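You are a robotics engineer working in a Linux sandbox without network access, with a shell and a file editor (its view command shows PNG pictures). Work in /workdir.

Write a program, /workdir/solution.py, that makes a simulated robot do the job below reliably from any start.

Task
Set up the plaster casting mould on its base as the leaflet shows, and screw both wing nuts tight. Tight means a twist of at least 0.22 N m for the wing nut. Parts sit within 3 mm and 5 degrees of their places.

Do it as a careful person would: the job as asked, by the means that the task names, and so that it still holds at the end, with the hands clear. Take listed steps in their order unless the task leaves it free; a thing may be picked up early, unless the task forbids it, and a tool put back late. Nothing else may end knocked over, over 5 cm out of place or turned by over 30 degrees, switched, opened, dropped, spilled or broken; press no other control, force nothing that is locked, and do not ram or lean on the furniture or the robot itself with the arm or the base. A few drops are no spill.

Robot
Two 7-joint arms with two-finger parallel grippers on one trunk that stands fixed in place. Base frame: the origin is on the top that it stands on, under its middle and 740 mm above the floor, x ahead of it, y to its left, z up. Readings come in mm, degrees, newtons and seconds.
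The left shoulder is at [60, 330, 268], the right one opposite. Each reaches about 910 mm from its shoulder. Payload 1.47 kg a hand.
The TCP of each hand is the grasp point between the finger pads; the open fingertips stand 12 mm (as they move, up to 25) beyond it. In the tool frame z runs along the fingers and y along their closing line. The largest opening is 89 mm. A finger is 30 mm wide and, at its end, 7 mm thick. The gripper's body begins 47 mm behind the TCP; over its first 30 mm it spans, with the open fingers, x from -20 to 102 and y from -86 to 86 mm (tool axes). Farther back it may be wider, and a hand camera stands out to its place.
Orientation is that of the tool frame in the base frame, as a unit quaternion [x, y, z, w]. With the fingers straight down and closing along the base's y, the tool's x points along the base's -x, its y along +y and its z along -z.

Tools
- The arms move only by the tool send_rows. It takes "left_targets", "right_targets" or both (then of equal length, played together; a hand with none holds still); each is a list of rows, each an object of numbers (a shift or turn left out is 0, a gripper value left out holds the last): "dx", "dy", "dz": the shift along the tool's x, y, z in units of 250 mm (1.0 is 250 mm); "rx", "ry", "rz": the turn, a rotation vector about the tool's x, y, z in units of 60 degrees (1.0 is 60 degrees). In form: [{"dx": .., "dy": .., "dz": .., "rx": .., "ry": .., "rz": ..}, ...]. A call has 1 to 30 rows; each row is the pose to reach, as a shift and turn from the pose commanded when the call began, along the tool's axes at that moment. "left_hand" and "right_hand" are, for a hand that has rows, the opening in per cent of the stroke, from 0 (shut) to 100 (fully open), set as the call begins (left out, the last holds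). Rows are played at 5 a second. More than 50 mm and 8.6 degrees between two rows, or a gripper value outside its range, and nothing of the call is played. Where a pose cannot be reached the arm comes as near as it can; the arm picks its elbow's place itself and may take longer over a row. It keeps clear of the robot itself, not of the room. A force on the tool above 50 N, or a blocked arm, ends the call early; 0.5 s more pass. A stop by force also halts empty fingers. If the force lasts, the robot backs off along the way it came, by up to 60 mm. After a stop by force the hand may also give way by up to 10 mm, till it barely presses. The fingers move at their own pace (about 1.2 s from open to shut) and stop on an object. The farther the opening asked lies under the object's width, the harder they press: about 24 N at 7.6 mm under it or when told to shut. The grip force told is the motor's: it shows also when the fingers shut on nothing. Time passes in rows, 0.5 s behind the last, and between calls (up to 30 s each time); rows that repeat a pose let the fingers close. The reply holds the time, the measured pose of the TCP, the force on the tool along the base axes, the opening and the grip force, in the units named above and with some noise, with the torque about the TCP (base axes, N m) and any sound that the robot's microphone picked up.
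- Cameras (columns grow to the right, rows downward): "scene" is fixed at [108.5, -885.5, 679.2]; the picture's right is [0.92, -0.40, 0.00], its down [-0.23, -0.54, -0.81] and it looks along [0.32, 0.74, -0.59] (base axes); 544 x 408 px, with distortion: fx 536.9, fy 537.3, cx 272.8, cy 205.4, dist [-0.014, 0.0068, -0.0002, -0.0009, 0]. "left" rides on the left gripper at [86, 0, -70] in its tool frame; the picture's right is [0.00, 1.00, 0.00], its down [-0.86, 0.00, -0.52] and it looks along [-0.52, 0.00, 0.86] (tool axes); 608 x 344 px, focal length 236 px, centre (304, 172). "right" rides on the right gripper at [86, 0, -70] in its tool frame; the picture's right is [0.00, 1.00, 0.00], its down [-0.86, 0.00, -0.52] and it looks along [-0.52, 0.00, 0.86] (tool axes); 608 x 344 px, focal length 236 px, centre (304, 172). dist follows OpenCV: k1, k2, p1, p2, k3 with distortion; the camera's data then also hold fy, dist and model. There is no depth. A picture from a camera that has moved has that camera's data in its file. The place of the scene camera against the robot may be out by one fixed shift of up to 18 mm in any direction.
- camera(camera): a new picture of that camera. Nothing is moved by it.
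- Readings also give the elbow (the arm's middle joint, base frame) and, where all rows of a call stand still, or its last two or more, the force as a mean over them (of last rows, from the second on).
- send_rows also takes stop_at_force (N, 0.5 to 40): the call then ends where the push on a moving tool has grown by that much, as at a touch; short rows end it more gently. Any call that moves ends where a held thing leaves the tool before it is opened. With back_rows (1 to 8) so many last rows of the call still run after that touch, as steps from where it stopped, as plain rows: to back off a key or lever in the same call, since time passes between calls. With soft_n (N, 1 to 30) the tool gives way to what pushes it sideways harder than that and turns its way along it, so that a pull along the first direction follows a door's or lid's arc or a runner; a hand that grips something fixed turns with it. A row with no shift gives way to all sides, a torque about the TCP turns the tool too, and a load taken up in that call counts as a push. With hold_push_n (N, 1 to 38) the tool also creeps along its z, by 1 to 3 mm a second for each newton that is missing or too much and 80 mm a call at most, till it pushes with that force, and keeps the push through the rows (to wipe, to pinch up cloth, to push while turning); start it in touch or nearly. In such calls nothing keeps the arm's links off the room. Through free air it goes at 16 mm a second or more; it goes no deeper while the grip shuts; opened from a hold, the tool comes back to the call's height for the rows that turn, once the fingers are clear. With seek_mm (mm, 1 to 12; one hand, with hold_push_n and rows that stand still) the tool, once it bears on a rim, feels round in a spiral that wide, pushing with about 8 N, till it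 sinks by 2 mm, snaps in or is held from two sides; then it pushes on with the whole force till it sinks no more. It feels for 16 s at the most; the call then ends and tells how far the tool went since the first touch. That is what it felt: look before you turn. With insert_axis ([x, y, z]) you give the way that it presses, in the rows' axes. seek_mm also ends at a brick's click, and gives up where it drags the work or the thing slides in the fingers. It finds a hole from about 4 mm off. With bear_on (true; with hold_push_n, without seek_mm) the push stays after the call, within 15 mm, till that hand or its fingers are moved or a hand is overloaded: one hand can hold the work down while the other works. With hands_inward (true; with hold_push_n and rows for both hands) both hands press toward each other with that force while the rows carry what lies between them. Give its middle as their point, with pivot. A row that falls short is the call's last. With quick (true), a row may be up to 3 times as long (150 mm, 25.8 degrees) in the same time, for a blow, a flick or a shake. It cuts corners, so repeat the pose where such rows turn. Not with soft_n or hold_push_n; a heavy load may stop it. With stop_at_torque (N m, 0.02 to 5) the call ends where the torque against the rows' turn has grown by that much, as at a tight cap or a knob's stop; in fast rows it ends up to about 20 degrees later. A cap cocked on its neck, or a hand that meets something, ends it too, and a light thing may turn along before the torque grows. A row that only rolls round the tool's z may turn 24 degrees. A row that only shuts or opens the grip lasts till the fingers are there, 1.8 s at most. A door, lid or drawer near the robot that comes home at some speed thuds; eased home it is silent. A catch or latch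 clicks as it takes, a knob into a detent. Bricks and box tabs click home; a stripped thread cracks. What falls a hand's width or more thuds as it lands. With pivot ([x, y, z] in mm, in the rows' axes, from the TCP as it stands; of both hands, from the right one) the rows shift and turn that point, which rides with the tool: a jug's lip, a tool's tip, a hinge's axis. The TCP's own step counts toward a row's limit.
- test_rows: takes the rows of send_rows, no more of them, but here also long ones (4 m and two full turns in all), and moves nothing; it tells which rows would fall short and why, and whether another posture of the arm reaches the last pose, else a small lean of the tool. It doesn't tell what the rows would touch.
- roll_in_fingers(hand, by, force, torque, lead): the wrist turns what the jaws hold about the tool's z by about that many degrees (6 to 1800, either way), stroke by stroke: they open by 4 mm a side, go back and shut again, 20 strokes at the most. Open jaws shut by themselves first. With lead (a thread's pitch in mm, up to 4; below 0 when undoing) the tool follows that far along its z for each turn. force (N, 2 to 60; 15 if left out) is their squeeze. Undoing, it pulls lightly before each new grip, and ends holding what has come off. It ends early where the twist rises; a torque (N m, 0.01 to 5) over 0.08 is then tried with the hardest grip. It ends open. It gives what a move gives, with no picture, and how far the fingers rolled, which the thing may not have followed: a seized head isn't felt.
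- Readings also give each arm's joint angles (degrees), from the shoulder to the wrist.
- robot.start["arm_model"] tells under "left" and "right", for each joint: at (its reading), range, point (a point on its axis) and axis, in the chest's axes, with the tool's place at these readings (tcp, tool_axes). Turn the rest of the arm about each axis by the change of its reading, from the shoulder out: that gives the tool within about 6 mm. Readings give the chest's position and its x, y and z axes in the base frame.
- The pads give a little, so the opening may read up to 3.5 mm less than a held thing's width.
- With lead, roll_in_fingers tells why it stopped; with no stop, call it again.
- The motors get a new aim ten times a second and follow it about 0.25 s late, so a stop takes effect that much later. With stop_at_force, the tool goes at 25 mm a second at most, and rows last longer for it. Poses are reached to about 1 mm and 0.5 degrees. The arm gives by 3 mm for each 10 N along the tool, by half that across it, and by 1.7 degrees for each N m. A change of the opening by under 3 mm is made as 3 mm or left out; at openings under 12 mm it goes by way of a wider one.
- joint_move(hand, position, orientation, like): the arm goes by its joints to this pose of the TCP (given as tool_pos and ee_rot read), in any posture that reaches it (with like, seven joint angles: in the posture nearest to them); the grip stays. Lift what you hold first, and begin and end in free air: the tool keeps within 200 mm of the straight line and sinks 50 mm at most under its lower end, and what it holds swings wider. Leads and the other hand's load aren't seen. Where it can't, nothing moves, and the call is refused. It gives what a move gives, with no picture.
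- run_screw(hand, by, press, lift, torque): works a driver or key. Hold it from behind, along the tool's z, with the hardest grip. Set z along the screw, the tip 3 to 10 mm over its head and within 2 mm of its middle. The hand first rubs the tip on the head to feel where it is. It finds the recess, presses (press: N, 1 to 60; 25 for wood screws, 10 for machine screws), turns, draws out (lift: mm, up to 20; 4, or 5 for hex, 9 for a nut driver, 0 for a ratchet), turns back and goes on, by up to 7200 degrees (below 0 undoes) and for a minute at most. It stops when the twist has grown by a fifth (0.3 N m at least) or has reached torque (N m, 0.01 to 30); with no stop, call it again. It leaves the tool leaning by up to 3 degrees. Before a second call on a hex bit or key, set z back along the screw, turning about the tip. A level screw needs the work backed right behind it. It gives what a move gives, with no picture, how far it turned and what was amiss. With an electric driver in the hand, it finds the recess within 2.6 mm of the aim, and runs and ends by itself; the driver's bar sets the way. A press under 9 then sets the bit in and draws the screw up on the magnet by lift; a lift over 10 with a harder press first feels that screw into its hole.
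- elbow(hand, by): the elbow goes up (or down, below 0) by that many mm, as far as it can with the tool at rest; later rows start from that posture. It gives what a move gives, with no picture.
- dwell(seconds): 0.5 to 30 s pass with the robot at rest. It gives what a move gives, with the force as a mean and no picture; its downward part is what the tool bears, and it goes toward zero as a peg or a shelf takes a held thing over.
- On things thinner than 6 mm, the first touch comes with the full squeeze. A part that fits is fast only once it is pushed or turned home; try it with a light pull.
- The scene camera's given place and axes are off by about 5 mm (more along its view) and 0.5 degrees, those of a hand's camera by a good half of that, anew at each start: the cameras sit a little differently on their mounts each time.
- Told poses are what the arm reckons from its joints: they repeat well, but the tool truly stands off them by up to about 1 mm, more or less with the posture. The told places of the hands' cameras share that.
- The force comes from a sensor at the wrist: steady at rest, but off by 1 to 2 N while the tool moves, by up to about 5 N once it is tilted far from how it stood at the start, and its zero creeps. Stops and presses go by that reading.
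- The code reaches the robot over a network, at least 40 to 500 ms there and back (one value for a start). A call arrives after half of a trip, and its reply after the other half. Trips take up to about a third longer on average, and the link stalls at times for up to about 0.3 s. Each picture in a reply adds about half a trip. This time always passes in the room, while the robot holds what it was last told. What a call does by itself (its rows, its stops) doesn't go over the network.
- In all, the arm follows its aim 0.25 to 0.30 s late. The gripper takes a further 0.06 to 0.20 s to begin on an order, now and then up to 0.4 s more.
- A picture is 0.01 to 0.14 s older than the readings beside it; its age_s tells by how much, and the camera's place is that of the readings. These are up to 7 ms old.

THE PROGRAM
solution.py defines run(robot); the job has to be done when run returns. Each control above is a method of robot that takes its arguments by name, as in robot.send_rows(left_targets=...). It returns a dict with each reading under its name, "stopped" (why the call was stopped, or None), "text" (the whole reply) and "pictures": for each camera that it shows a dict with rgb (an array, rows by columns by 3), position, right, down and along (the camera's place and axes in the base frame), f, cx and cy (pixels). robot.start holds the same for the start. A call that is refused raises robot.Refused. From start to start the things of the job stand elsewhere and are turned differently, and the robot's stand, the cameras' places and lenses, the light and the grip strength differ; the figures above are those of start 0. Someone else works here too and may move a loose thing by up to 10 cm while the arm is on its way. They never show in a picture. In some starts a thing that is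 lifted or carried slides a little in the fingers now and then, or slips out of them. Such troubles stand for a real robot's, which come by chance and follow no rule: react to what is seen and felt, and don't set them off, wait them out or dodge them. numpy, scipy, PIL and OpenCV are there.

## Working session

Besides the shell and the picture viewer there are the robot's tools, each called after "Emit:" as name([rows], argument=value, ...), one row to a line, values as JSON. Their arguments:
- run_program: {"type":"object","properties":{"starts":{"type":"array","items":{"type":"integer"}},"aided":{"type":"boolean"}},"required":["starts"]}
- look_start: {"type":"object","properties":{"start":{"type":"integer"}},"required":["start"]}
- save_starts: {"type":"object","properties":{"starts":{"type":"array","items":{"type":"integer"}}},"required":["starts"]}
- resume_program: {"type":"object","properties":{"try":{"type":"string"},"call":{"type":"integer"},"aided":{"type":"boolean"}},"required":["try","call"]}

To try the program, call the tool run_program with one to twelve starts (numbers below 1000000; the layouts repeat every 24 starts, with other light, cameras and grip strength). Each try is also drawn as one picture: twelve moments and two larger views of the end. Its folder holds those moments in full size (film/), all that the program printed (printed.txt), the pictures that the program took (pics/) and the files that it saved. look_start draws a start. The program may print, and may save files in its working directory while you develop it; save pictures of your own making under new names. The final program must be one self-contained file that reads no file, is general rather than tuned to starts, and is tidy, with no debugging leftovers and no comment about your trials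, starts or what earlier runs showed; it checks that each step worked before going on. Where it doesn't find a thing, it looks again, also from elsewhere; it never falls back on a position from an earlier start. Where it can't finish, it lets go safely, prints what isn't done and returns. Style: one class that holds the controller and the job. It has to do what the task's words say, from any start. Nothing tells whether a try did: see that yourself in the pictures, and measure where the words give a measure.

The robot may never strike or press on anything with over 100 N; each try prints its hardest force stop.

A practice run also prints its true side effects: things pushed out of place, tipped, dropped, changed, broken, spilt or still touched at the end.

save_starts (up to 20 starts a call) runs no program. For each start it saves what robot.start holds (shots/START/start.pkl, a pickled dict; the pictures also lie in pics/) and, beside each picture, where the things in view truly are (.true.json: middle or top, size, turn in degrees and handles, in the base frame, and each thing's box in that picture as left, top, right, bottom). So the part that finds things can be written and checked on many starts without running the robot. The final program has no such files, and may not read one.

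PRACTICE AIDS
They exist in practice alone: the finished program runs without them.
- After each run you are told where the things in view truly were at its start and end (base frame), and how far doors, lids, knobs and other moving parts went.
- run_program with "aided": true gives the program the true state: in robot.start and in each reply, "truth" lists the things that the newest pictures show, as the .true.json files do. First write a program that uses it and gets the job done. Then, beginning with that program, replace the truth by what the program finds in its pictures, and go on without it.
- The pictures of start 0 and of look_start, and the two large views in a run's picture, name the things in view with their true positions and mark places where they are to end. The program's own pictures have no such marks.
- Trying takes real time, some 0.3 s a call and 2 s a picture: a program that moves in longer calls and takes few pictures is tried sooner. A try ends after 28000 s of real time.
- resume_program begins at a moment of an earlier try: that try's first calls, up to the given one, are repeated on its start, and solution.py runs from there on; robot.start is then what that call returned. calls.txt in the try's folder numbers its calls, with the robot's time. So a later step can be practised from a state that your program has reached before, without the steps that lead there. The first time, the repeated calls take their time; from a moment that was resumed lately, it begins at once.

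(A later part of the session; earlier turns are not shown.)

```bash
cd /workdir; sed -n 1,480p solution.py
```

```text
"""Sets up the plaster casting mould as its leaflet shows and screws both wing nuts tight.

Lengths are in mm, angles in degrees, poses are 4 x 4 matrices in the base frame.
"""
from collections import Counter
from contextlib import suppress
from functools import lru_cache, partial
from itertools import product
from types import SimpleNamespace as Record

import cv2
import numpy as np
from scipy.spatial import ConvexHull
from scipy.spatial.transform import Rotation

X, Y, Z = np.eye(3)


# ---------------------------------------------------------------- poses

def shift(x=0.0, y=0.0, z=0.0):
    pose = np.eye(4)
    pose[:3, 3] = x, y, z
    return pose


def turn(axis, degrees):
    pose = np.eye(4)
    pose[:3, :3] = cv2.Rodrigues(np.radians(degrees) * np.asarray(axis, float))[0]
    return pose


def nudge(step):
    """The pose for a shift (first three numbers) and a rotation vector (last three); for rows of those, as many poses."""
    pose = np.tile(np.eye(4), (*step.shape[:-1], 1, 1))
    pose[..., :3, 3], pose[..., :3, :3] = step[..., :3], Rotation.from_rotvec(step[..., 3:], degrees=True).as_matrix()
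    return pose


def step_of(pose):
    return np.r_[pose[:3, 3], Rotation.from_matrix(pose[:3, :3]).as_rotvec(degrees=True)]


def inverse(pose):
    return np.linalg.inv(pose)


def carry(pose, points):
    return np.asarray(points, float) @ pose[:3, :3].T + pose[:3, 3]


def heading(pose):
    return np.degrees(np.arctan2(pose[1, 0], pose[0, 0]))


def wrap(degrees, period=360.0):
    return (degrees + period / 2) % period - period / 2


def length(vectors):
    return np.linalg.norm(vectors, axis=-1)


def unit(vectors):
    return vectors / (length(vectors)[..., None] + 1e-12)


# ---------------------------------------------------------------- shapes, as unions of convex solids

def box(x, y, z):
    return np.array([[a, b, c] for a in x for b in y for c in z], float)


def plate(outline, thickness):
    return np.array([[x, side * thickness / 2, z] for x, z in outline for side in (-1, 1)], float)


def post(x, radius, z, sides=16):
    angles = np.arange(sides) * 2 * np.pi / sides
    return np.array([[x + radius * np.cos(a), radius * np.sin(a), c] for a in angles for c in z])


def bevelled(x0, x1, z0, z1, bevel, thickness):
    """A plate with its two corners at z1 cut off."""
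    below = z1 - bevel * np.sign(z1 - z0)
    return plate([(x0, z0), (x1, z0), (x1, below), (x1 - bevel, z1), (x0 + bevel, z1), (x0, below)], thickness)


def make_shape(solids, spacing=3.0):
    """The faces of each solid, points spread along all edges, and points well inside."""
    faces, points, along, core = [], [], [], []
    for corners in solids:
        hull, first = ConvexHull(corners), len(points)
        faces.append(np.unique(hull.equations.round(5), axis=0))
        for i, neighbours in enumerate(hull.neighbors):
            for k, j in enumerate(neighbours):
                if i < j and hull.equations[i, :3] @ hull.equations[j, :3] < 0.999:
                    a, b = corners[np.delete(hull.simplices[i], k)]
                    count = max(1, round(min(length(b - a) / spacing, 2.5 * length(b - a) ** 0.5)))
                    points += [a + (b - a) * (n + 0.5) / count for n in range(count)]
                    along += [unit(b - a)] * count
        core += [(point + corners.mean(0)) / 2 for point in points[first::3]]
    corners = np.vstack(solids)
    middle = (corners.min(0) + corners.max(0)) / 2
    return Record(faces=faces, corners=corners, points=np.array(points), along=np.array(along), core=np.array(core),
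                  middle=middle, radius=length(corners - middle).max())


def cast(shape, eye, targets):
    """Where the rays from eye to the targets first meet the shape (1 is at the target), and its normal there."""
    rays = targets - eye
    first, normal = np.full(len(rays), np.inf), np.zeros((len(rays), 3))
    for faces in shape.faces:
        slope = rays @ faces[:, :3].T + 1e-12
        reach = -(faces[:, :3] @ eye + faces[:, 3]) / slope
        entering = np.where(slope < 0, reach, -np.inf)
        enter = entering.max(1)
        hit = (enter < np.where(slope > 0, reach, np.inf).min(1)) & (enter > 0) & (enter < first)
        first[hit] = enter[hit]
        normal[hit] = faces[entering[hit].argmax(1), :3]
    return first, normal


def depth_in(shape, points):
    """How deep each point lies in the shape; below zero outside it."""
    return np.max([-(points @ faces[:, :3].T + faces[:, 3]).max(1) for faces in shape.faces], axis=0)


def clearance(shape, pose, others, most=25.0, by="points"):
    """The least room between the shape and the others, up to most; by "core" it tells how deeply they overlap."""
    for other, place in others:
        relative = inverse(pose) @ place
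        if length(carry(relative, other.middle) - shape.middle) < shape.radius + other.radius + most:
            for solid, points in ((shape, carry(relative, getattr(other, by))),
                                  (other, carry(inverse(relative), getattr(shape, by)))):
                near = ((points > solid.corners.min(0) - most) & (points < solid.corners.max(0) + most)).all(1)
                if near.any():
                    most = min(most, -depth_in(solid, points[near]).max())
                if most < -2:
                    return most
    return most


def visible_edges(shape, eye, up, margin):
    """Edge points seen from eye: the way out across each, whether it is on the outline or a top face, and its weight."""
    seen = (1 - cast(shape, eye, shape.points)[0]) * length(shape.points - eye) < 0.3
    points, spread = shape.points[seen], np.cross(shape.along[seen], unit(shape.points[seen] - eye))
    offsets = np.array([-margin, -0.1, 0.1, margin])[:, None, None]
    reach, normal = cast(shape, eye, (points + offsets * unit(spread)).reshape(-1, 3))
    reach, normal = np.minimum(reach.reshape(4, -1), 9.0), normal.reshape(4, -1, 3)
    hit, step = reach < 9, abs(np.diff(reach, axis=0)) * length(points - eye) > 3
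    outline = (hit[1] != hit[2]) & (hit[0] == hit[1]) & (hit[2] == hit[3])
    alike = (normal[:-1] * normal[1:]).sum(2)
    crease = hit.all(0) & ((alike[1] < 0.8) | step[1]) & (alike[0] > 0.9) & (alike[2] > 0.9)
    level = np.where(hit[1:3], normal[1:3] @ up, -2)
    across = unit(spread) * np.where(level[0] >= level[1], 1, -1)[:, None]
    return [values[outline | crease] for values in (points, across, outline, level.max(0) > 0.8, length(spread))]


# ---------------------------------------------------------------- the parts; each has its origin under its middle

BASE_TOP, GROOVE_FLOOR, STUD_TOP = 18.0, 13.0, 88.0
STUD_X, GROOVE_Y, NOTCH_X, PEG_X, PEG_Y = 113.0, 58.2, 70.5, 40.0, 29.0
CLAMP_TOP, HUB_HEIGHT, RACK_FLOOR = 72.0, 10.0, 6.0
WING = [(7.5, 1.0), (18.0, 12.5), (18.0, 18.0), (14.3, 20.0), (6.5, 10.0)]

BASE = make_shape([box((-135, 135), (-85, 85), (0, 16.5)), bevelled(-85, 85, 13, BASE_TOP, 1.5, 193)[:, [1, 0, 2]],
                   bevelled(-135, -96, 13, BASE_TOP, 1.5, 170), bevelled(96, 135, 13, BASE_TOP, 1.5, 170)], 4.0)
SEAMS = np.array([(x, y, BASE_TOP - 0.7) for x in (-95.3, 95.3) for y in range(-80, 81, 4)
                  if abs(abs(y) - 29) < 21 or abs(y) > 66])
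STUDS = make_shape([post(side * STUD_X, 4.0, (BASE_TOP, STUD_TOP), 6) for side in (-1, 1)])
PEGS = make_shape([post(x, 4.0, (BASE_TOP, BASE_TOP + 7), 6) + y * Y for x in (-PEG_X, PEG_X) for y in (-PEG_Y, PEG_Y)])
MOULD, SQUEEZED_MOULD = (make_shape([box((-65, 65), (-half, half), (0, 19))], 2.0) for half in (24, 23.25))
LONG_BOARD = make_shape([box((-95, 95), (-4.5, 4.5), (0, 27))] + [
    bevelled(a, b, 26, 49, 2, 9) for a, b in ((-95, -75.7), (-65.3, 65.3), (75.7, 95))], 1.5)
END_BOARD = make_shape([box((-80, 80), (-4.5, 4.5), (22, 44))] + [
    bevelled(a, b, 23, 0, 2, 9) for a, b in ((-80, -63.4), (-53, -5.2), (5.2, 53), (63.4, 80))], 1.5)
CLAMP = make_shape([box((-14, 14), (-12, 12), (0, 45)), box((-14, 46), (-12, 12), (44, 54))], 1.5)
NUT = make_shape([post(0, 8.0, (0, HUB_HEIGHT))] + [
    plate([(side * r, h) for r, h in WING], 3.5) for side in (-1, 1)], 1.0)
RACK = make_shape([box((-64, 64), (5.5 * side, 20 * side), (0, 16)) for side in (-1, 1)], 8.0)
POLE = make_shape([post(20, 52, (0, 105), 12), post(0, 22, (0, 700), 8)], 15.0)
OWN_COLUMN = make_shape([post(0, 63, (0, 12)), post(0, 52, (0, 600), 12)], 15.0)
OTHER_ARM = make_shape([post(0, 125, (0, 600), 12)], 15.0)
FOREARM = make_shape([post(0, 85, (-75, 200), 8)], 15.0)
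WORK_SPACE = make_shape([box((-135, 135), (-85, 85), (10, 120))], 15.0)
LEAFLET = make_shape([plate([(-5, 0), (190, 0), (145, 265)], 430)], 10.0)

# Colour ranges against the bench's green: log(red / green), log(blue / green), blue plus half of red, brightness.
ANY, BURNT_OUT = (-9.0, 9.0), (2.08, 3.0)
VARNISH = [((0.16, 0.68), ANY, (0.14, 0.36), (0.35, 1.5)), ((0.15, 0.45), ANY, (0.19, 0.31), (1.3, 2.2))]
COLOURS = {
    "bench": [((-0.12, 0.09), (-0.20, 0.11), ANY, (0.15, 1.9))],
    "wood": [((0.12, 0.38), (-0.50, 0.09), ANY, (0.30, 3.0)), ((0.0, 0.38), (-0.50, 0.12), ANY, BURNT_OUT)],
    "pink": [((0.27, 0.75), (0.07, 0.45), (0.32, 9.0), (0.45, 3.0)), ((0.09, 0.75), (0.10, 0.45), ANY, BURNT_OUT)],
    "blue": [((-0.90, -0.10), (0.22, 0.90), ANY, (0.25, 3.0)), ((-0.90, -0.06), (0.08, 0.90), ANY, BURNT_OUT)],
    "varnish": VARNISH,
    "brown": [*VARNISH, ((0.33, 0.95), (-0.60, 0.10), ANY, (0.10, 0.90))],
    "yellow": [((0.12, 0.60), (-4.0, -0.50), ANY, (0.40, 3.0)), ((0.12, 0.40), (-0.60, -0.25), ANY, (1.2, 3.0)),
               ((0.0, 0.60), (-4.0, -0.40), ANY, BURNT_OUT)],
    "steel": [((-0.05, 0.22), (0.09, 0.42), ANY, (0.25, 3.0))],
    "white": [((0.02, 0.22), (0.03, 0.35), ANY, (1.00, 3.0))],
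}


# ---------------------------------------------------------------- the hand, in the tool's axes

FULL_GAP = 89.0


def fingertip(gap):
    """How far the fingertips stand beyond the TCP; their linkage swings them out as they close."""
    return np.sqrt(55.0 ** 2 - (gap / 2 - 9) ** 2) - 30.0


def finger_solids(gap, grow=0.0):
    tip, inner, solids = fingertip(gap), gap / 2, []
    width = (-16 - grow, 16 + grow)
    for side in (-1, 1):
        solids += [box(width, side * np.array([inner - grow, inner + 7 + grow]), (tip - 45, tip + grow)),
                   box(width, side * np.array([inner, inner + 13 + grow]), (tip - 45, tip - 10 + grow)),
                   np.vstack([box(width, side * np.array([inner + 1, inner + 19 + grow]), (tip - 38 + grow,)),
                              box(width, side * np.array([inner + 4, 55 + 0.36 * gap + grow]), (tip - 66, tip - 85))])]
    return solids


FINGER_ENDS = make_shape([box((-14.7, 15), side * (FULL_GAP / 2 + np.array([0.2, 7.6])), (-30, fingertip(FULL_GAP) - 1.4))
                          for side in (-1, 1)], 1.0)


@lru_cache
def hand_shape(gap):
    body = [box((-38, 38), (-56, 56), (-130, -45)), box((-62, 102), (-24, 24), (-130, -66)),
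            post(0, 58, (-280, -130), 10)]
    return make_shape(finger_solids(gap) + body, 5.0)


# ---------------------------------------------------------------- pictures

MAP_CELL, GAMMA = 2.0, 2.2


def chroma(rgb):
    logs = np.log(cv2.GaussianBlur(rgb, (0, 0), 0.7) + 4.0)
    return logs[..., 0] - logs[..., 1], logs[..., 2] - logs[..., 1]


def bench_colour(pictures):
    """The commonest greenish colour, which all other colours are judged against."""
    rgb = np.vstack([picture["rgb"] for picture in pictures]).astype(np.float32)
    red, blue = chroma(rgb)
    chosen = (red < 0.1) & (blue < -0.08) & (red + blue < -0.16) & (rgb[..., 1] > 60)
    for spread in (0.1, 0.06, 0.04):
        chosen = (np.hypot(red - np.median(red[chosen]), blue - np.median(blue[chosen])) < spread) & (rgb[..., 1] > 60)
    return np.median(red[chosen]), np.median(blue[chosen])


def told_pose(picture):
    pose = shift(*picture["position"])
    pose[:3, :3] = Rotation.from_matrix(np.transpose([picture[axis] for axis in ("right", "down", "along")])).as_matrix()
    return pose


def make_view(picture, bench, camera, misfit, gap):
    """camera is the camera's told pose on the tool, misfit its true pose against the told one."""
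    told = told_pose(picture)
    tool = told @ inverse(camera)
    rgb = picture["rgb"].astype(np.float32)
    matrix = np.array([[picture["f"], 0, picture["cx"]], [0, picture.get("fy", picture["f"]), picture["cy"]], [0, 0, 1]])
    if "dist" in picture:
        rgb = cv2.undistort(rgb, matrix, np.asarray(picture["dist"], float))
    red, blue = np.subtract(chroma(rgb), np.float32(bench)[:, None, None])
    fingers = finger_solids(gap, 1.0)
    light = cv2.GaussianBlur(rgb ** GAMMA, (0, 0), 0.6)
    view = Record(light=light, rgb=light ** (1 / GAMMA), told=told, pose=told @ misfit, tool=tool, maps={},
                  focal=matrix[[0, 1], [0, 1]], centre=matrix[:2, 2] - 0.5, clear=np.ones_like(red),
                  tones=(red, blue, blue + red / 2, rgb.max(2) / 118), blockers=[(make_shape(fingers, 50.0), tool)])
    for corners in fingers:
        cv2.fillConvexPoly(view.clear, cv2.convexHull(project(view, carry(tool, corners)).astype(np.int32)), 0.0)
    return view


def colour_map(view, colour):
    """How well each pixel fits the colour, from 0 to 1."""
    if colour not in view.maps:
        inside = [[np.minimum(tone - low, high - tone) / soft
                   for tone, (low, high), soft in zip(view.tones, ranges, (0.08, 0.08, 0.06, 0.1))]
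                  for ranges in COLOURS[colour]]
        view.maps[colour] = np.clip(np.min(inside, axis=1).max(0) + 0.5, 0, 1).astype(np.float32)
    return view.maps[colour]


def project(view, points):
    local = (points - view.pose[:3, 3]) @ view.pose[:3, :3]
    return local[..., :2] / np.maximum(local[..., 2:], 1.0) * view.focal + view.centre


def in_picture(view, pixels, border=2):
    return ((pixels > border) & (pixels < np.array(view.rgb.shape[1::-1]) - 1 - border)).all(-1)


def unblocked(view, points, blockers=()):
    free = in_picture(view, project(view, points))
    for shape, pose in [*view.blockers, *blockers]:
        eye, targets = carry(inverse(pose), view.pose[:3, 3]), carry(inverse(pose), points)
        near = free & (length(np.cross(unit(targets - eye), shape.middle - eye)) < shape.radius)
        if near.any():
            free[near] = cast(shape, eye, targets[near])[0] > 0.998
    return free


def sample(image, pixels):
    pixels = pixels.astype(np.float32)
    return cv2.remap(image, pixels[..., 0], pixels[..., 1], cv2.INTER_LINEAR, borderMode=cv2.BORDER_REPLICATE)


def edges_in_view(view, shape, pose, blockers=()):
    """The shape's edges that nothing hides from the view; those that run in a rare direction weigh more."""
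    eye = carry(inverse(pose), view.pose[:3, 3])
    margin = np.clip(2.0 * length(shape.middle - eye) / view.focal[0], 0.5, 1.6)
    points, across, *more = visible_edges(shape, eye, pose[2, :3], margin)
    sides = carry(pose, np.vstack([points - margin * across, points + margin * across]))
    free = unblocked(view, sides, blockers).reshape(2, -1).all(0)
    points, across, outline, top, weight = (values[free] for values in (points, across, *more))
    weight = weight / (((across @ across.T) ** 2) @ weight + 3) ** 0.6
    return points, across, outline, top, weight * len(weight) / (weight.sum() + 1e-9)


def colour_fit(inner, outer, outline, top):
    """How well the colours on both sides suit an edge; steep faces mirror their surroundings, so they tell nothing."""
    return np.where(top, (0.2 + 0.8 * inner) * (1 - 0.4 * outer * outline), 0.8)


def match(view, colour, edges, poses, band):
    """For each pose, how well the picture shows these edges to within band, from 0 to 1."""
    points, across, outline, top, weight = edges
    sides = [project(view, (points + offset * across) @ poses[:, :3, :3].transpose(0, 2, 1) + poses[:, None, :3, 3])
             for offset in (-band, band)]
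    inner, outer = (sample(view.rgb, side) for side in sides)
    contrast = np.clip(length(inner - outer) / (0.12 * length(inner + outer) + 4), 0, 1)
    inner, outer = (sample(colour_map(view, colour), side) for side in sides)
    good = colour_fit(inner, outer, outline, top) * np.maximum(contrast, inner - outer)
    return np.where(in_picture(view, sides[0], 0), good, 0.3) @ weight / len(weight)


def edge_offsets(view, colour, pixels, normals, outline, top, reach):
    """How many pixels along its normal each edge truly lies, and how sure that is. With no outline they are dark seams."""
    steps = np.arange(-reach - 2.0, reach + 2.01, 0.5)
    line = pixels[:, None] + steps[:, None] * normals[:, None]
    tangent = normals[:, None, ::-1] * (0.8, -0.8)
    light, likely = (sum(sample(image, line + k * tangent) for k in (-1, 0, 1)) / 3
                     for image in (view.light, colour_map(view, colour)))
    inner, outer, both = likely[:, :-8], likely[:, 8:], np.array([light ** (1 / GAMMA), light])
    if outline is None:
        slope, fits = length(both[:, :, :-6] + both[:, :, 6:]) - 2 * length(both[:, :, 3:-3]), inner * outer
    else:
        slope, fits = length(both[:, :, 4:-2] - both[:, :, 2:-4]), colour_fit(inner, outer, outline[:, None], top[:, None])
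    before, peak, after = slope[..., :-2], slope[..., 1:-1], slope[..., 2:]
    merit = (peak[1] >= before[1]) & (peak[1] > after[1]) & (peak[0] > 2.0)
    merit = merit * fits * peak[0] / (abs(peak[0]) + 10) * np.exp(-0.7 * (steps[4:-4] / reach) ** 2)
    best = np.arange(len(pixels)), merit.argmax(1)
    curve = np.minimum((before - 2 * peak + after)[1][best], -1e-6)
    return steps[4:-4][best[1]] + np.clip(0.25 * (before - after)[1][best] / curve, -0.5, 0.5), merit[best]


def edge_equations(view, colour, edges, pose, reach):
    """Pixel errors of the edges, their weights, and how a nudge of the part or of the camera changes them."""
    points, across, outline, top, weight = edges
    if len(points) < 5:
        return np.zeros(0), np.zeros(0), np.zeros(0), np.zeros((0, 6)), np.zeros((0, 6))
    local = carry(inverse(view.pose) @ pose, points)
    plane = across @ (view.pose[:3, :3].T @ pose[:3, :3]).T
    normals = unit(plane[:, :2])
    errors, sure = edge_offsets(view, colour, project(view, carry(pose, points)), normals, outline, top, reach)
    by_point = np.c_[normals, -(normals * local[:, :2]).sum(1) / local[:, 2]] * view.focal[0] / local[:, 2:]
    in_part = by_point @ view.pose[:3, :3].T @ pose[:3, :3]
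    by_part = np.c_[in_part, np.radians(np.cross(points, in_part))]
    by_camera = -np.c_[by_point, np.radians(np.cross(local, by_point))]
    sure = sure / (1 + (errors / (0.35 * reach)) ** 2) ** 2
    return errors, weight * sure, weight * np.sqrt(sure), by_part, by_camera


def all_equations(views, kind, pose, blockers, reach):
    equations = []
    for view in views:
        equations.append(edge_equations(view, kind.colour, edges_in_view(view, kind.shape, pose, blockers), pose, reach))
        if kind.shape is BASE:
            seams = SEAMS[unblocked(view, carry(pose, SEAMS), blockers)]
            across = unit(np.cross(Y, seams - carry(inverse(pose), view.pose[:3, 3])))
            equations.append(edge_equations(view, kind.colour, (seams, across, None, None, 1.0), pose, reach))
    return map(np.concatenate, zip(*equations))


def refine(views, kind, pose, frame, spread, blockers=(), reaches=(3, 3, 2, 1.5, 1.5)):
    """Fits the pose to the pictures' edges; spread tells how far it may well shift along and turn about the frame's axes.

    Also tells how sharply the pictures then show the edges in their places, from 0 to 1."""
    relative = inverse(pose) @ frame
    axes, total = relative[:3, :3], np.zeros(6)
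    freedom = np.block([[axes, np.radians(np.cross(relative[:3, 3], axes.T).T)], [0 * axes, axes]]) * spread
    for reach in reaches:
        errors, weights, sharp, by_part, _ = all_equations(views, kind, pose, blockers, reach)
        slopes = by_part @ freedom
        step = np.linalg.solve(slopes.T @ (slopes * weights[:, None]) + np.eye(6), slopes.T @ (errors * weights) - total)
        total += step
        pose = pose @ nudge(freedom @ step)
    return pose, sharp.sum() / (len(sharp) + 10)


def finger_edges(view):
    """The outline of the open fingers' ends, whose place on the tool is known."""
    edges = visible_edges(FINGER_ENDS, carry(inverse(view.tool), view.pose[:3, 3]), np.zeros(3), 0.8)
    chosen = edges[2] & (edges[0][:, 2] > fingertip(FULL_GAP) - np.where(edges[0][:, 0] > 0, 10, 27))
    return [values[chosen] for values in edges]


def finger_equations(view, reach):
    *fit, by_part, by_camera = edge_equations(view, "bench", finger_edges(view), view.tool, reach)
    return *fit, 0 * by_part, by_camera


def rough_misfit(views):
    """The shift of a camera against its told pose that best explains where its views show the open fingers."""
    shifts = nudge(grid(span(9, 1), span(9, 1), span(18, 2), [0], [0], [0]))
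    scores = [match(view, "bench", finger_edges(view), view.pose @ inverse(view.told @ shifts) @ view.tool, 0.8)
              for view in views]
    return shifts[np.sum(scores, 0).argmax()]


def calibrate(views, misfit, reaches, base=None):
    """Fits how one camera truly sits against its told pose to its views of the open fingers and, if given, of the base."""
    likely = np.array([10, 10, 1, 0.01, 0.01, 10, 3, 3, 6, 0.3, 0.3, 0.3])
    total = np.r_[np.zeros(6), step_of(misfit)] / likely
    for reach in reaches:
        for view in views:
            view.pose = view.told @ nudge((total * likely)[6:])
        equations = [finger_equations(view, reach) for view in views]
        if base:
            pose = base.pose @ nudge((total * likely)[:6])
            equations.append(all_equations(views, base.kind, pose, [(STUDS, pose)], reach))
        errors, weights, _, by_part, by_camera = map(np.concatenate, zip(*equations))
        slopes = np.c_[by_part, by_camera] * likely
        total += np.linalg.solve(slopes.T @ (slopes * weights[:, None]) + np.eye(12), slopes.T @ (errors * weights) - total)
    return nudge((total * likely)[6:])


def grid(*ranges):
    return np.stack(np.meshgrid(*ranges, indexing="ij"), -1).reshape(-1, len(ranges))


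def plan_map(views, colour, height, corner, size):
    """How well the views agree on the colour over a level plane, in cells of MAP_CELL from the corner on."""
    total, count = np.zeros(size[::-1], np.float32), np.zeros(size[::-1], np.float32)
    for view in views:
        lens = np.array([[view.focal[0], 0, view.centre[0], 0], [0, view.focal[1], view.centre[1], 0], [0, 0, 1, 0]])
        cells = np.array([[MAP_CELL, 0, corner[0]], [0, MAP_CELL, corner[1]], [0, 0, height], [0, 0, 1]])
        seen, likely = (cv2.warpPerspective(image, lens @ inverse(view.pose) @ cells, tuple(size),
                                            flags=cv2.INTER_LINEAR | cv2.WARP_INVERSE_MAP)
                        for image in (view.clear, view.clear * colour_map(view, colour)))
        total, count = total + likely, count + seen
    return total / (count + 0.05)


def template_cells(radius):
    """The places in the plan of a square template's cells."""
    half = int(radius / MAP_CELL)
    return grid(*[np.arange(-half, half + 1.0) * MAP_CELL] * 2)[:, ::-1].reshape(2 * half + 1, -1, 2)


def best_fits(plan, template, yaws, area, most, apart):
    """The level poses in the area at which the template fits best; plan(corner, size) gives the map."""
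    half = len(template) // 2
    size = (np.subtract(area[1], area[0]) / MAP_CELL).astype(int) + 2 * half + 1
    likely = plan(np.array(area[0]) - half * MAP_CELL, size)
    score, best_yaw = np.full(size[::-1] - 2 * half, -1.0), np.zeros(size[::-1] - 2 * half)
    for yaw in yaws:
        turned = cv2.warpAffine(np.float32(template), cv2.getRotationMatrix2D((half, half), -yaw, 1), template.shape)
        fit = cv2.matchTemplate(likely, turned, cv2.TM_CCORR)
        best_yaw[fit > score], score = yaw, np.maximum(fit, score)
    poses = []
```

```bash
cd /workdir; sed -n 480,900p solution.py
```

```text
    poses = []
    while len(poses) < most and score.max() > 0.15:
        row, column = np.unravel_index(score.argmax(), score.shape)
        poses.append(shift(*np.add(area[0], (column * MAP_CELL, row * MAP_CELL))) @ turn(Z, best_yaw[row, column]))
        cv2.circle(score, (int(column), int(row)), int(apart / MAP_CELL), -1.0, -1)
    return poses


def propose(views, kind, rest, area, most):
    """The likeliest poses of a part that lies in the area as rest does, anywhere and turned any way."""
    rest = shift(*-carry(rest, kind.shape.middle)[:2]) @ rest
    corners = carry(rest, kind.shape.corners)
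    cells = template_cells(length(corners[:, :2]).max() + 12)
    heights = np.linspace(corners[:, 2].min() + 1, corners[:, 2].max() - 1.7, 5)
    cuts = [depth_in(kind.shape, carry(inverse(rest), np.insert(cells.reshape(-1, 2), 2, height, 1))) for height in heights]
    best = np.argmax([(cut > -0.3).sum() * (100 + height) for cut, height in zip(cuts, heights)])
    cut = cuts[best].reshape(len(cells), -1)
    inside, around = cut > -0.3, (cut < -1.5) & (cut > -9)
    symmetric = depth_in(kind.shape, carry(inverse(rest) @ turn(Z, 180), corners)).min() > -1
    yaws = np.linspace(0, 360, 2 * int(np.clip(0.65 * len(cells), 15, 60)), endpoint=False)
    places = best_fits(partial(plan_map, views, kind.top_colour, heights[best]), inside / inside.sum() - around / around.sum(),
                       yaws[:len(yaws) // 2] if symmetric else yaws, area, most, 20)
    return [place @ turn(Z, flip) @ rest for place in places for flip in ((0,) if symmetric else (0, 180))]


def find_leaflets(views):
    """The leaflets lean back from a straight foot, white against the bench, at the far side of the work."""
    def plan(corner, size):
        return plan_map(views, "white", 0, corner, size) - plan_map(views, "bench", 0, corner, size)
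    x, y = template_cells(214).transpose(2, 0, 1)
    strip = (abs(x) < 13) & (abs(y) < 210)
    return best_fits(plan, strip * (np.sign(x) + 0.5) / strip.sum() / 2, range(-20, 21, 2), ((380, -560), (680, 640)), 2, 400)


def judge(views, kind, poses, blockers=(), pixels=1.5):
    """How well the views bear out that the part is there, from 0 to 1, for poses that lie near the first."""
    scores, weights = [np.zeros(len(poses))], [2.0]
    for view in views:
        edges = edges_in_view(view, kind.shape, poses[0], blockers)
        if len(edges[0]) >= 10:
            band = pixels * length(carry(poses[0], edges[0]) - view.pose[:3, 3]).mean() / view.focal[0]
            scores.append(match(view, kind.colour, edges, np.asarray(poses), band))
            weights.append(min(len(edges[0]), 60) / band)
    return np.average(scores, 0, weights)


def locate(views, kind, pose, frame, ranges, spread, blockers=(), starts=3):
    """The sharpest fit, begun from the likeliest of the nudges that the six ranges span in the frame's axes."""
    steps = grid(*ranges)
    poses = frame @ nudge(steps) @ inverse(frame) @ pose
    scale = np.repeat([1, min(kind.shape.radius / 60, 1)], 3)
    steps = steps * scale
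    scores, fits = judge(views, kind, [pose, *poses], blockers)[1:] - 0.002 * length(steps), []
    while len(fits) < starts and scores.max() > -1:
        best = scores.argmax()
        fit, sharp = refine(views, kind, poses[best], frame, spread, blockers)
        change = step_of(inverse(frame) @ fit @ inverse(pose) @ frame) * scale
        fits.append((fit, sharp - 0.004 * length(change)))
        scores[length(steps - steps[best]) < 3] = -1
    return max(fits, key=lambda fit: fit[1])


def known_depth(view, things):
    """For every second pixel, how far ahead the nearest of the things lies."""
    rows, columns = view.clear[::2, ::2].shape
    rays = np.c_[(2 * grid(range(rows), range(columns))[:, ::-1] - view.centre) / view.focal, np.ones(rows * columns)]
    depth = np.full(len(rays), 1e4, np.float32)
    for shape, pose in things:
        eye, targets = carry(inverse(pose), view.pose[:3, 3]), carry(inverse(pose) @ view.pose, rays)
        near = length(np.cross(unit(targets - eye), shape.middle - eye)) < shape.radius
        depth[near] = np.minimum(depth[near], cast(shape, eye, targets[near])[0])
    return depth.reshape(rows, columns)


def hunt(views, kind, area, others, alike, most=5):
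    """The poses, tilted any way, in which the part best covers its colour; alike are things of that colour."""
    layers = []
    for view in views:
        explained = cv2.resize(np.float32(known_depth(view, alike) < 1e4), view.clear.shape[::-1])
        likely = colour_map(view, kind.colour)
        inner = np.clip(2 * cv2.GaussianBlur(likely, (0, 0), 2.5) - 1, 0, 1)
        likely = cv2.dilate(likely, np.ones((3, 3))) * (1 - 0.3 * inner) * (1 - 0.45 * cv2.dilate(explained, np.ones((5, 5))))
        layers.append((view, cv2.GaussianBlur(likely, (0, 0), 0.7), known_depth(view, [*others, *view.blockers])))

    def cover(points):
        total, count = 0.0, 0.0
        for view, likely, depth in layers:
            pixels = project(view, points)
            seen = in_picture(view, pixels) & ((points - view.pose[:3, 3]) @ view.pose[:3, 2] < sample(depth, pixels / 2) + 1.5)
            total, count = total + seen * sample(likely, pixels), count + seen
        return ((total + 0.2) / (count + 1) * np.clip(1.5 + points[..., 2] / 4, 0, 1)).mean(1)

    random, shape = np.random.default_rng(0), kind.shape
    outline = (shape.points - shape.middle)[random.permutation(len(shape.points))[:60]]
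    places = random.uniform((*area[0], 0), (*area[1], 95), (30000, 10, 3))
    scores = np.concatenate([cover(block[:, None]) for block in places.transpose(1, 0, 2)])
    places = places.transpose(1, 0, 2).reshape(-1, 3)[np.argsort(-scores)[:3000]]
    turns, scores = Rotation.random(len(places), random), np.zeros(len(places))
    for step in np.geomspace(shape.radius / 3, 0.5, 70):
        size = step * random.uniform(0, 1, (len(places), 1))
        new_places = places + size * random.normal(size=places.shape)
        new_turns = turns * Rotation.from_rotvec(size * random.normal(size=places.shape) / outline.std(0) / 3)
        new_scores = cover(outline @ new_turns.as_matrix().transpose(0, 2, 1) + new_places[:, None])
        both = np.r_[scores, new_scores]
        kept = np.arange(len(scores)) + len(scores) * (new_scores > scores)
        kept = kept[np.argsort(-both[kept])[:int(0.96 * len(kept)) + 10]]
        places, turns, scores = np.r_[places, new_places][kept], Rotation.concatenate([turns, new_turns])[kept], both[kept]
    poses = []
    for place, rotation in zip(places, turns):
        pose = nudge(np.r_[place, rotation.as_rotvec(degrees=True)]) @ shift(*-shape.middle)
        points = carry(pose, shape.core)
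        if len(poses) < most and all((depth_in(shape, carry(inverse(other), points)) > 0).mean() < 0.75 for other in poses):
            poses.append(pose)
    return poses


def locate_fallen(views, kind, pose, blockers):
    """The pose that fits the views best, near the given one or near one of its half turns."""
    random, middle = np.random.default_rng(0), shift(*kind.shape.middle)
    spread = kind.shape.points.var(0)
    scale = np.r_[1, 1, 1, np.degrees(1 / np.sqrt(spread.sum() - spread))]
    for pixels in np.geomspace(min(kind.shape.radius / 7, 6), 1.5, 6):
        for _ in range(2):
            steps = random.normal(size=(150, 6)) * scale * pixels * 0.7
            scores = judge(views, kind, [pose, *pose @ middle @ nudge(steps) @ inverse(middle)], blockers, pixels)[1:]
            pose = pose @ middle @ nudge(steps[np.argsort(-scores)[:12]].mean(0)) @ inverse(middle)
        turned = [pose @ middle @ turn(axis, 180) @ inverse(middle) for axis in (0 * X, X, Y, Z)]
        pose = max(turned, key=lambda pose: judge(views, kind, [pose], blockers, pixels)[0] + 0.004 * pose[2, 2])
    return refine(views, kind, pose, pose @ middle, (5, 5, 5, 10, 10, 10), blockers)[0]


def span(most, step):
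    return np.arange(-most, most + step / 2, step)


def level_frame(kind, pose):
    return shift(*carry(pose, kind.shape.middle)) @ turn(Z, heading(pose))


def lying_nut(kind, pose):
    return kind.shape is NUT and pose[2, 2] < 0.6 and abs(pose[2, 0]) < 0.5


def unrolled(kind, pose):
    """A lying nut may have rolled onto one wing; this is its pose with the wings level and its y upward."""
    return pose @ turn(Z, -np.degrees(np.arctan2(pose[2, 0], pose[2, 1]))) if lying_nut(kind, pose) else pose


def leeway(kind, pose):
    """How far a resting part may well be from where it is thought to be, along and about its level axes."""
    return 10, 10, 0.1, 0.05, 10 if lying_nut(kind, pose) else 0.05, 10


def locate_resting(views, kind, pose, blockers):
    """The pose near the given one that fits the views best, for a part that rests on something level."""
    ranges = span(12, 1), span(3, 1), [0], [0], [0], span(3, 1) * 60 / kind.shape.radius
    if lying_nut(kind, pose):
        ranges = span(4, 1), span(4, 1), [0], [0], span(20, 10), span(12, 4)
    return locate(views, kind, unrolled(kind, pose), level_frame(kind, pose), ranges, leeway(kind, pose), blockers)[0]


def locate_roughly(views, kind, pose, blockers):
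    """Like locate_resting, for a part that may have been pushed or turned some way."""
    poses = pose @ nudge(grid(span(12, 3), span(24, 3), [0], [0], [0], span(12, 1.5)))
    return poses[judge(views, kind, [pose, *poses], blockers, 3)[1:].argmax()]


def fine_detail(image):
    return cv2.GaussianBlur(image, (0, 0), 1.5) - cv2.GaussianBlur(image, (0, 0), 6)


def shows_peg_holes(views, blockers, pose):
    """Above zero if the views show two holes in the underside of a mould in that pose, below zero if they show none."""
    face = grid(span(55, 1), span(15, 1), [0]).reshape(111, 31, 3)
    holes, points, total = fine_detail(np.float32(length(abs(face) - PEG_X * X) > 4.5)), carry(pose, face), 0.0
    for view in views:
        seen = unblocked(view, points.reshape(-1, 3), blockers).reshape(holes.shape)
        seen = cv2.erode(np.uint8(seen), np.ones((15, 15))) > 0
        if seen.mean() > 0.5 and unit(carry(inverse(pose), view.pose[:3, 3]))[2] < -0.3:
            shades = fine_detail(np.log(sample(view.rgb, project(view, points)).sum(2) + 10))
            total += np.corrcoef(shades[seen], holes[seen])[0, 1] - 0.3
    return total


def as_it_faces(views, kind, pose, blockers):
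    """A mould has the same outline either way up, so its faces have to tell whether the pose is to be turned over."""
    turned = pose @ shift(*2 * kind.shape.middle) @ turn(X, 180)
    return max(pose, turned, key=partial(shows_peg_holes, views, blockers)) if kind.shape is MOULD else pose


def locate_held(view, kind, pose, width):
    """The pose of a part between the fingers; it is taken to have slid down only where the picture clearly says so."""
    kind = Record(colour=kind.colour, shape=SQUEEZED_MOULD if kind.shape is MOULD else kind.shape)
    pads = view.tool @ shift(z=fingertip(width) - 8)
    pose, sharp = locate([view], kind, pose, pads, (span(2, 0.5), span(1.5, 0.3), [0], [0], [0], span(1, 0.5)),
                         (2, 1, 0.3, 0.05, 0.2, 0.5), starts=1)
    slid, sharper = locate([view], kind, pose, pads, (span(12, 0.8), [0], np.arange(-2, 13, 2), [0], span(18, 2), [0]),
                           (10, 1, 10, 0.05, 10, 0.5), starts=5)
    risen = carry(slid, kind.shape.middle)[2] - carry(pose, kind.shape.middle)[2]
    return slid if sharper > sharp + 0.11 and risen < 0.3 else pose


# ---------------------------------------------------------------- the arms

HANDS = ("left", "right")
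DOWN = turn(Y, 180)
POSTURE_SEEDS = ((0, 0, 70), (40, 0, 70), (-40, 0, 70), (0, 100, 40), (0, -100, 40))


def make_arm(start, hand):
    model = start["arm_model"][hand]
    chest, tool = shift(*start["chest position"]), shift(*model["tcp"])
    chest[:3, :3], tool[:3, :3] = np.transpose(start["chest axes"]), np.transpose(model["tool_axes"])
    return Record(points=carry(chest, model["point"]), axes=unit(np.array(model["axis"]) @ chest[:3, :3].T),
                  at=np.array(model["at"]), limits=np.array(model["range"]), tool=chest @ tool)


def chain(arm, angles):
    """For each row of joint angles: a point on each joint's axis, the axes, and the tool's pose."""
    pose, points, axes = np.tile(np.eye(4), (len(angles), 1, 1)), [], []
    for point, axis, change in zip(arm.points, arm.axes, (angles - arm.at).T):
        points.append(pose[:, :3, :3] @ point + pose[:, :3, 3])
        axes.append(pose[:, :3, :3] @ axis)
        pose[:, :3, :3] = pose[:, :3, :3] @ Rotation.from_rotvec(np.outer(np.radians(change), axis)).as_matrix()
        pose[:, :3, 3] = points[-1] - pose[:, :3, :3] @ point
    return np.stack(points, 1), np.stack(axes, 1), pose @ arm.tool


def solve_joints(arm, tools, angles):
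    """Joint angles for the tool poses, with the third joint kept as it is, and how strained each posture is."""
    for _ in range(22):
        points, axes, reached = chain(arm, angles)
        twist = Rotation.from_matrix(tools[:, :3, :3] @ reached[:, :3, :3].transpose(0, 2, 1)).as_rotvec()
        miss = np.c_[(tools - reached)[:, :3, 3] / 300, twist]
        slopes = np.concatenate([np.cross(axes, reached[:, None, :3, 3] - points) / 300, axes], 2)
        slopes[:, 2] = 0
        step = (slopes @ np.linalg.solve(slopes.transpose(0, 2, 1) @ slopes + 0.002 * np.eye(6), miss[..., None]))[..., 0]
        angles = angles + np.degrees(step) * 0.5 / np.maximum(abs(step).max(1, keepdims=True), 0.5)
    angles = wrap(angles + [0, 0, 0, -90, 0, 0, 0]) + [0, 0, 0, 90, 0, 0, 0]
    spare = np.c_[arm.limits[:, 1] - angles, angles - arm.limits[:, 0], (angles[:, 3] - 44) / 2, abs(angles[:, 5]) - 8]
    spare[:, 3] += 5 - abs(angles[:, 2]) / 10  # the arm folds this much further by swinging its elbow aside
    strain = (np.clip(1 - spare / 14, 0, None) ** 2).sum(1) * 5 + abs(angles[:, 2]) / 20 + abs(angles[:, 4]) / 200
    strain += angles[:, 5] < 0
    return angles, np.where((length(miss) < 0.01) & (spare.min(1) > 0.5), strain, np.inf)


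def postures(arm, *stages):
    """The easiest posture for each list of tool poses, of which each stage is reached from the one before."""
    stages = [np.repeat(tools, len(POSTURE_SEEDS), 0) for tools in stages]
    wrists = stages[0][:, :3, 3] - 220 * stages[0][:, :3, 2] - arm.points[0]
    angles = np.tile([0.0, 0, 0, 110, 0, 0, 0], (len(wrists), 1))
    angles[:, [2, 4, 5]] = np.tile(POSTURE_SEEDS, (len(wrists) // len(POSTURE_SEEDS), 1))
    angles[:, 0] = np.degrees(np.arctan2(wrists[:, 1], wrists[:, 0])) * np.sign(arm.axes[0, 2]) - 0.7 * angles[:, 2]
    _, axes, reached = chain(arm, angles)
    sine = (np.cross(reached[:, :3, 1], stages[0][:, :3, 1]) * axes[:, 6]).sum(1)
    angles[:, 6] = np.degrees(np.arctan2(sine, (reached[:, :3, 1] * stages[0][:, :3, 1]).sum(1)))
    total = 0.0
    for number, tools in enumerate(stages):
        solved, strain = solve_joints(arm, tools, angles)
        total = total + strain + np.where((number > 0) & (abs(solved - angles).max(1) > 60), np.inf, 0)
        angles = solved
    best = total.reshape(-1, len(POSTURE_SEEDS)).argmin(1) + np.arange(0, len(total), len(POSTURE_SEEDS))
    return angles[best], total[best]


# ---------------------------------------------------------------- how each kind of part is gripped and where it goes

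def grips_across(width, tips, offsets, tilts=(0, 20, -20, 35, -35), frame=np.eye(4), cost=0.0):
    """Grips from above that close along the frame's y, with the fingertips down to that height in it.

    A hand that leans far has its camera on the upper side."""
    return [Record(pose=frame @ shift(x, 0, tips + 16 * abs(np.sin(np.radians(tilt)))) @ turn(Y, tilt) @ turn(Z, flip)
                   @ DOWN @ shift(z=-fingertip(width)), width=width, cost=cost + abs(x) / 8 + abs(tilt) / 5,
                   name=(*frame[:3, 3].round(), width, x, tilt, flip))
            for x in offsets for tilt in tilts for flip in (0, 180) if tilt * (90 - flip) >= -30 * 90]


def odd_grips(kind, pose):
    """Grips for a part however it lies: across each of its holds that is not too steep, from above or aslant.

    Each comes with a spare that keeps a little higher or, on a nut, reaches less far beyond it."""
    grips, spare = [], (0, 6, 7) if kind.shape is NUT else (3.5, 12, 7)
    for spot, axis, width, depth in kind.holds:
        closing, frame = pose[:3, :3] @ axis, shift(*carry(pose, spot))
        if abs(closing[2]) < 0.75:
            up = unit(Z - closing[2] * closing)
            frame[:3, :3] = np.c_[np.cross(closing, up), closing, up]
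            for (higher, beyond, cost), tilt in product([(0, 12, 0), spare], range(-60, 61, 15)):
                tips = higher - min(depth, frame[2, 3] - 0.3)
                grips += grips_across(width, tips, [-np.clip(tilt / 2, -beyond, beyond)], [tilt], inverse(pose) @ frame, cost)
    return grips


def pecks(reach_x, reach_y, step):
    """Offsets in the base's axes at which to try a seat, the likeliest first."""
    offsets = grid(span(reach_x, step), span(reach_y, step))
    sizes = length(offsets / np.add((reach_x, reach_y), 0.01))
    return offsets[np.argsort(sizes)][:(sizes < 1.02).sum()]


def make_kind(name, shape, colour, sure, stage, count=1, **more):
    """sure: the least match that counts as seeing it; stage: its step in the leaflet;
    holds: place, closing line, width and depth of its odd grips; bored: whether it goes over a stud;
    wide: how far outward it keeps on the way down; and as heights above its seat: hover, where it is looked at,
    entry, where it can first touch, and slack, where it may be let go."""
    usual = dict(rests=[np.eye(4)], top_colour=colour, turns=(0, 180), hover=32.0, slack=2.0, wide=0.0, bored=False)
    return Record(name=name, shape=shape, colour=colour, sure=sure, stage=stage, count=count, **{**usual, **more})


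def board(height, places):
    return dict(rests=[shift(z=RACK_FLOOR)], top_colour="varnish", holds=[
        ((side * x, 0, height / 2), *hold) for x in places for side in (1, -1) for hold in ((Z, height, 4), (Y, 9, -4))])


NUT_LEANING, NUT_LYING, NUT_ON_WINGS = (shift(z=z) @ turn(X, tilt) for z, tilt in ((4, 30), (8, 90), (12, 121)))
SILICONE = dict(grips=grips_across(47, 2, [0, 25, -25]) + grips_across(47, 8, [0, 25, -25], cost=2.0),
                holds=[((x, 0, 9.5), *hold) for x in (0, 45, -45) for hold in ((Y, 47, 7), (Z, 18, -6))],
                entry=7.0, slack=5.1, pecks=pecks(5.4, 3.6, 1.8))
BORED = dict(bored=True, pecks=pecks(2.5, 2.5, 2.5))

FOOT = make_kind("base", BASE, "wood", 0.66, 1)
PINK = make_kind("pink mould", MOULD, "pink", 0.72, 2, **SILICONE)
BLUE = make_kind("blue mould", MOULD, "blue", 0.72, 2, **SILICONE)
LONG = make_kind("long board", LONG_BOARD, "brown", 0.6, 3, 3, grips=grips_across(9, 29, [0, 25, -25, 45, -45], (0, 20, -20)),
                 hover=36.0, entry=24.0, wide=2.5, pecks=pecks(0, 3.2, 0.8), **board(49, (15, 48, 80)))
END = make_kind("end board", END_BOARD, "brown", 0.6, 4, 2, grips=grips_across(9, 24, [0, 29, -29], (0, 20, -20)),
                hover=76.0, entry=44.0, slack=8.0, wide=1.0, pecks=pecks(0, 6.6, 2.2), **board(44, (20, 42, 68)))
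BLOCK = make_kind("clamp", CLAMP, "yellow", 0.6, 5, 2, grips=grips_across(24, 34, [6]), hover=82.0, entry=70.0, turns=(0,),
                  holds=[((6, 0, 44), Y, 24, 10), ((0, 0, 12), Y, 24, 10), ((16, 0, 49), X, 60, 10), ((0, 0, 12), X, 28, 10)],
                  **BORED)
WING_NUT = make_kind("wing nut", NUT, "steel", 0.66, 6, 2, grips=grips_across(16, 2, [0], [0]), entry=10.0, slack=4.0,
                     turns=range(0, 360, 30), rests=[NUT_LYING, NUT_ON_WINGS, np.eye(4)],
                     holds=[((0, 0, 16), X, 36, 8), ((0, 0, 10), Z, 19, 8)], **BORED)
KINDS = (PINK, BLUE, LONG, END, BLOCK, WING_NUT)

THREAD_TOP, PITCH, SWEEP, PAST_WINGS, WING_LAG = 78.0, 1.0, 200, 46, 21
TIGHT_ONCE, TIGHT_THRICE = 0.35, 0.27  # N m, well above the 0.22 asked for because the readings are noisy
WIGGLE = np.array([(3.5 * np.sin(angle), np.sin(2 * angle), 0) for angle in [*np.linspace(0, 2 * np.pi, 17)[1:], 0, 0]])
WORK_AREA = ((-20, -680), (620, 400))
TRAVEL_HEIGHT, BACKED_OFF = 210.0, shift(z=-130)
PARKING = {"left": shift(300, 400, 330) @ turn(Z, 180) @ DOWN, "right": shift(285, -720, 330) @ turn(Z, 120) @ DOWN}
SURVEY = {"left": ((440, 140, 180), (200, 170, 90), (280, -80, 220)),
          "right": ((240, -200, 150), (440, -250, 180), (330, -440, 110))}
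MOST_SETBACKS = 30


def raised(pose, height=TRAVEL_HEIGHT):
    return shift(z=height - pose[2, 3]) @ pose


def around(pose, reach):
    return np.clip([pose[:2, 3] - reach, pose[:2, 3] + reach], *WORK_AREA)


def apart(shape, one, other):
    """How far the shape's corners move between the two poses."""
    return length(carry(one, shape.corners) - carry(other, shape.corners)).max()


def variants(kind, pose):
    return [pose @ turn(Z, degrees) for degrees in kind.turns]


def nearest_variant(kind, pose, other):
    return min([pose @ turn(Z, yaw) for yaw in kind.turns if yaw % 180 == 0], key=partial(apart, kind.shape, other))


def off_bench(tool, gap):
    return carry(tool, hand_shape(gap).corners)[:, 2].min() > -2 and tool[2, 2] < 0.2


def grip_holds(grip, gap):
    """Whether the fingers stand as they would on the part; across a nut they may sink in between the wings."""
    return (grip.width - 5 if grip.width > 20 else grip.width / 2) < gap < grip.width + 4.5


def rows_for(hand, steps):
    return {hand + "_targets": [dict(zip(("dx", "dy", "dz", "rx", "ry", "rz"), (step / np.repeat([250, 60], 3)).tolist()))
                                for step in steps]}


def other_than(hand):
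    return HANDS[hand == "left"]


class MouldSetter:
    """A setback in any step raises RuntimeError; the work then goes on from what the cameras show."""

    def __init__(self, robot):
        self.robot = robot
        self.reading = robot.start
        self.arms = {hand: make_arm(robot.start, hand) for hand in HANDS}
        self.body = {hand: [(POLE, np.eye(4))] + [(OWN_COLUMN if side == hand else OTHER_ARM, shift(*arm.points[0, :2]))
                                                  for side, arm in self.arms.items()] for hand in HANDS}
        self.aim = {hand: self.tool(hand) for hand in HANDS}
        self.camera = {hand: inverse(self.tool(hand)) @ told_pose(robot.start["pictures"][hand]) for hand in HANDS}
        self.misfit = {hand: np.eye(4) for hand in HANDS}
        self.bench = {}
        self.parked = set()
        self.base = Record(kind=FOOT, pose=None, seat=None, lost=None)
        self.parts = [Record(kind=kind, pose=None, seat=None, lost=None) for kind in KINDS for _ in range(kind.count)]
        self.steps = []
        self.fixtures = []
        self.overview = []
        self.load = None
        self.tried = Counter()

    # ------------------------------------------------------------ moving

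    def tool(self, hand):
        pose = shift(*self.reading[hand + "_tool_pos"])
        pose[:3, :3] = Rotation.from_quat(self.reading[hand + "_ee_rot"]).as_matrix()
        return pose

    def gap(self, hand):
        return self.reading[hand + "_finger_gap"]

    def play(self, hand, steps, gap=None, **options):
        """Plays nudges from the present aim as rows; tells whether the hand got to the last."""
        steps = np.array(steps, float)
        if gap is not None:
```

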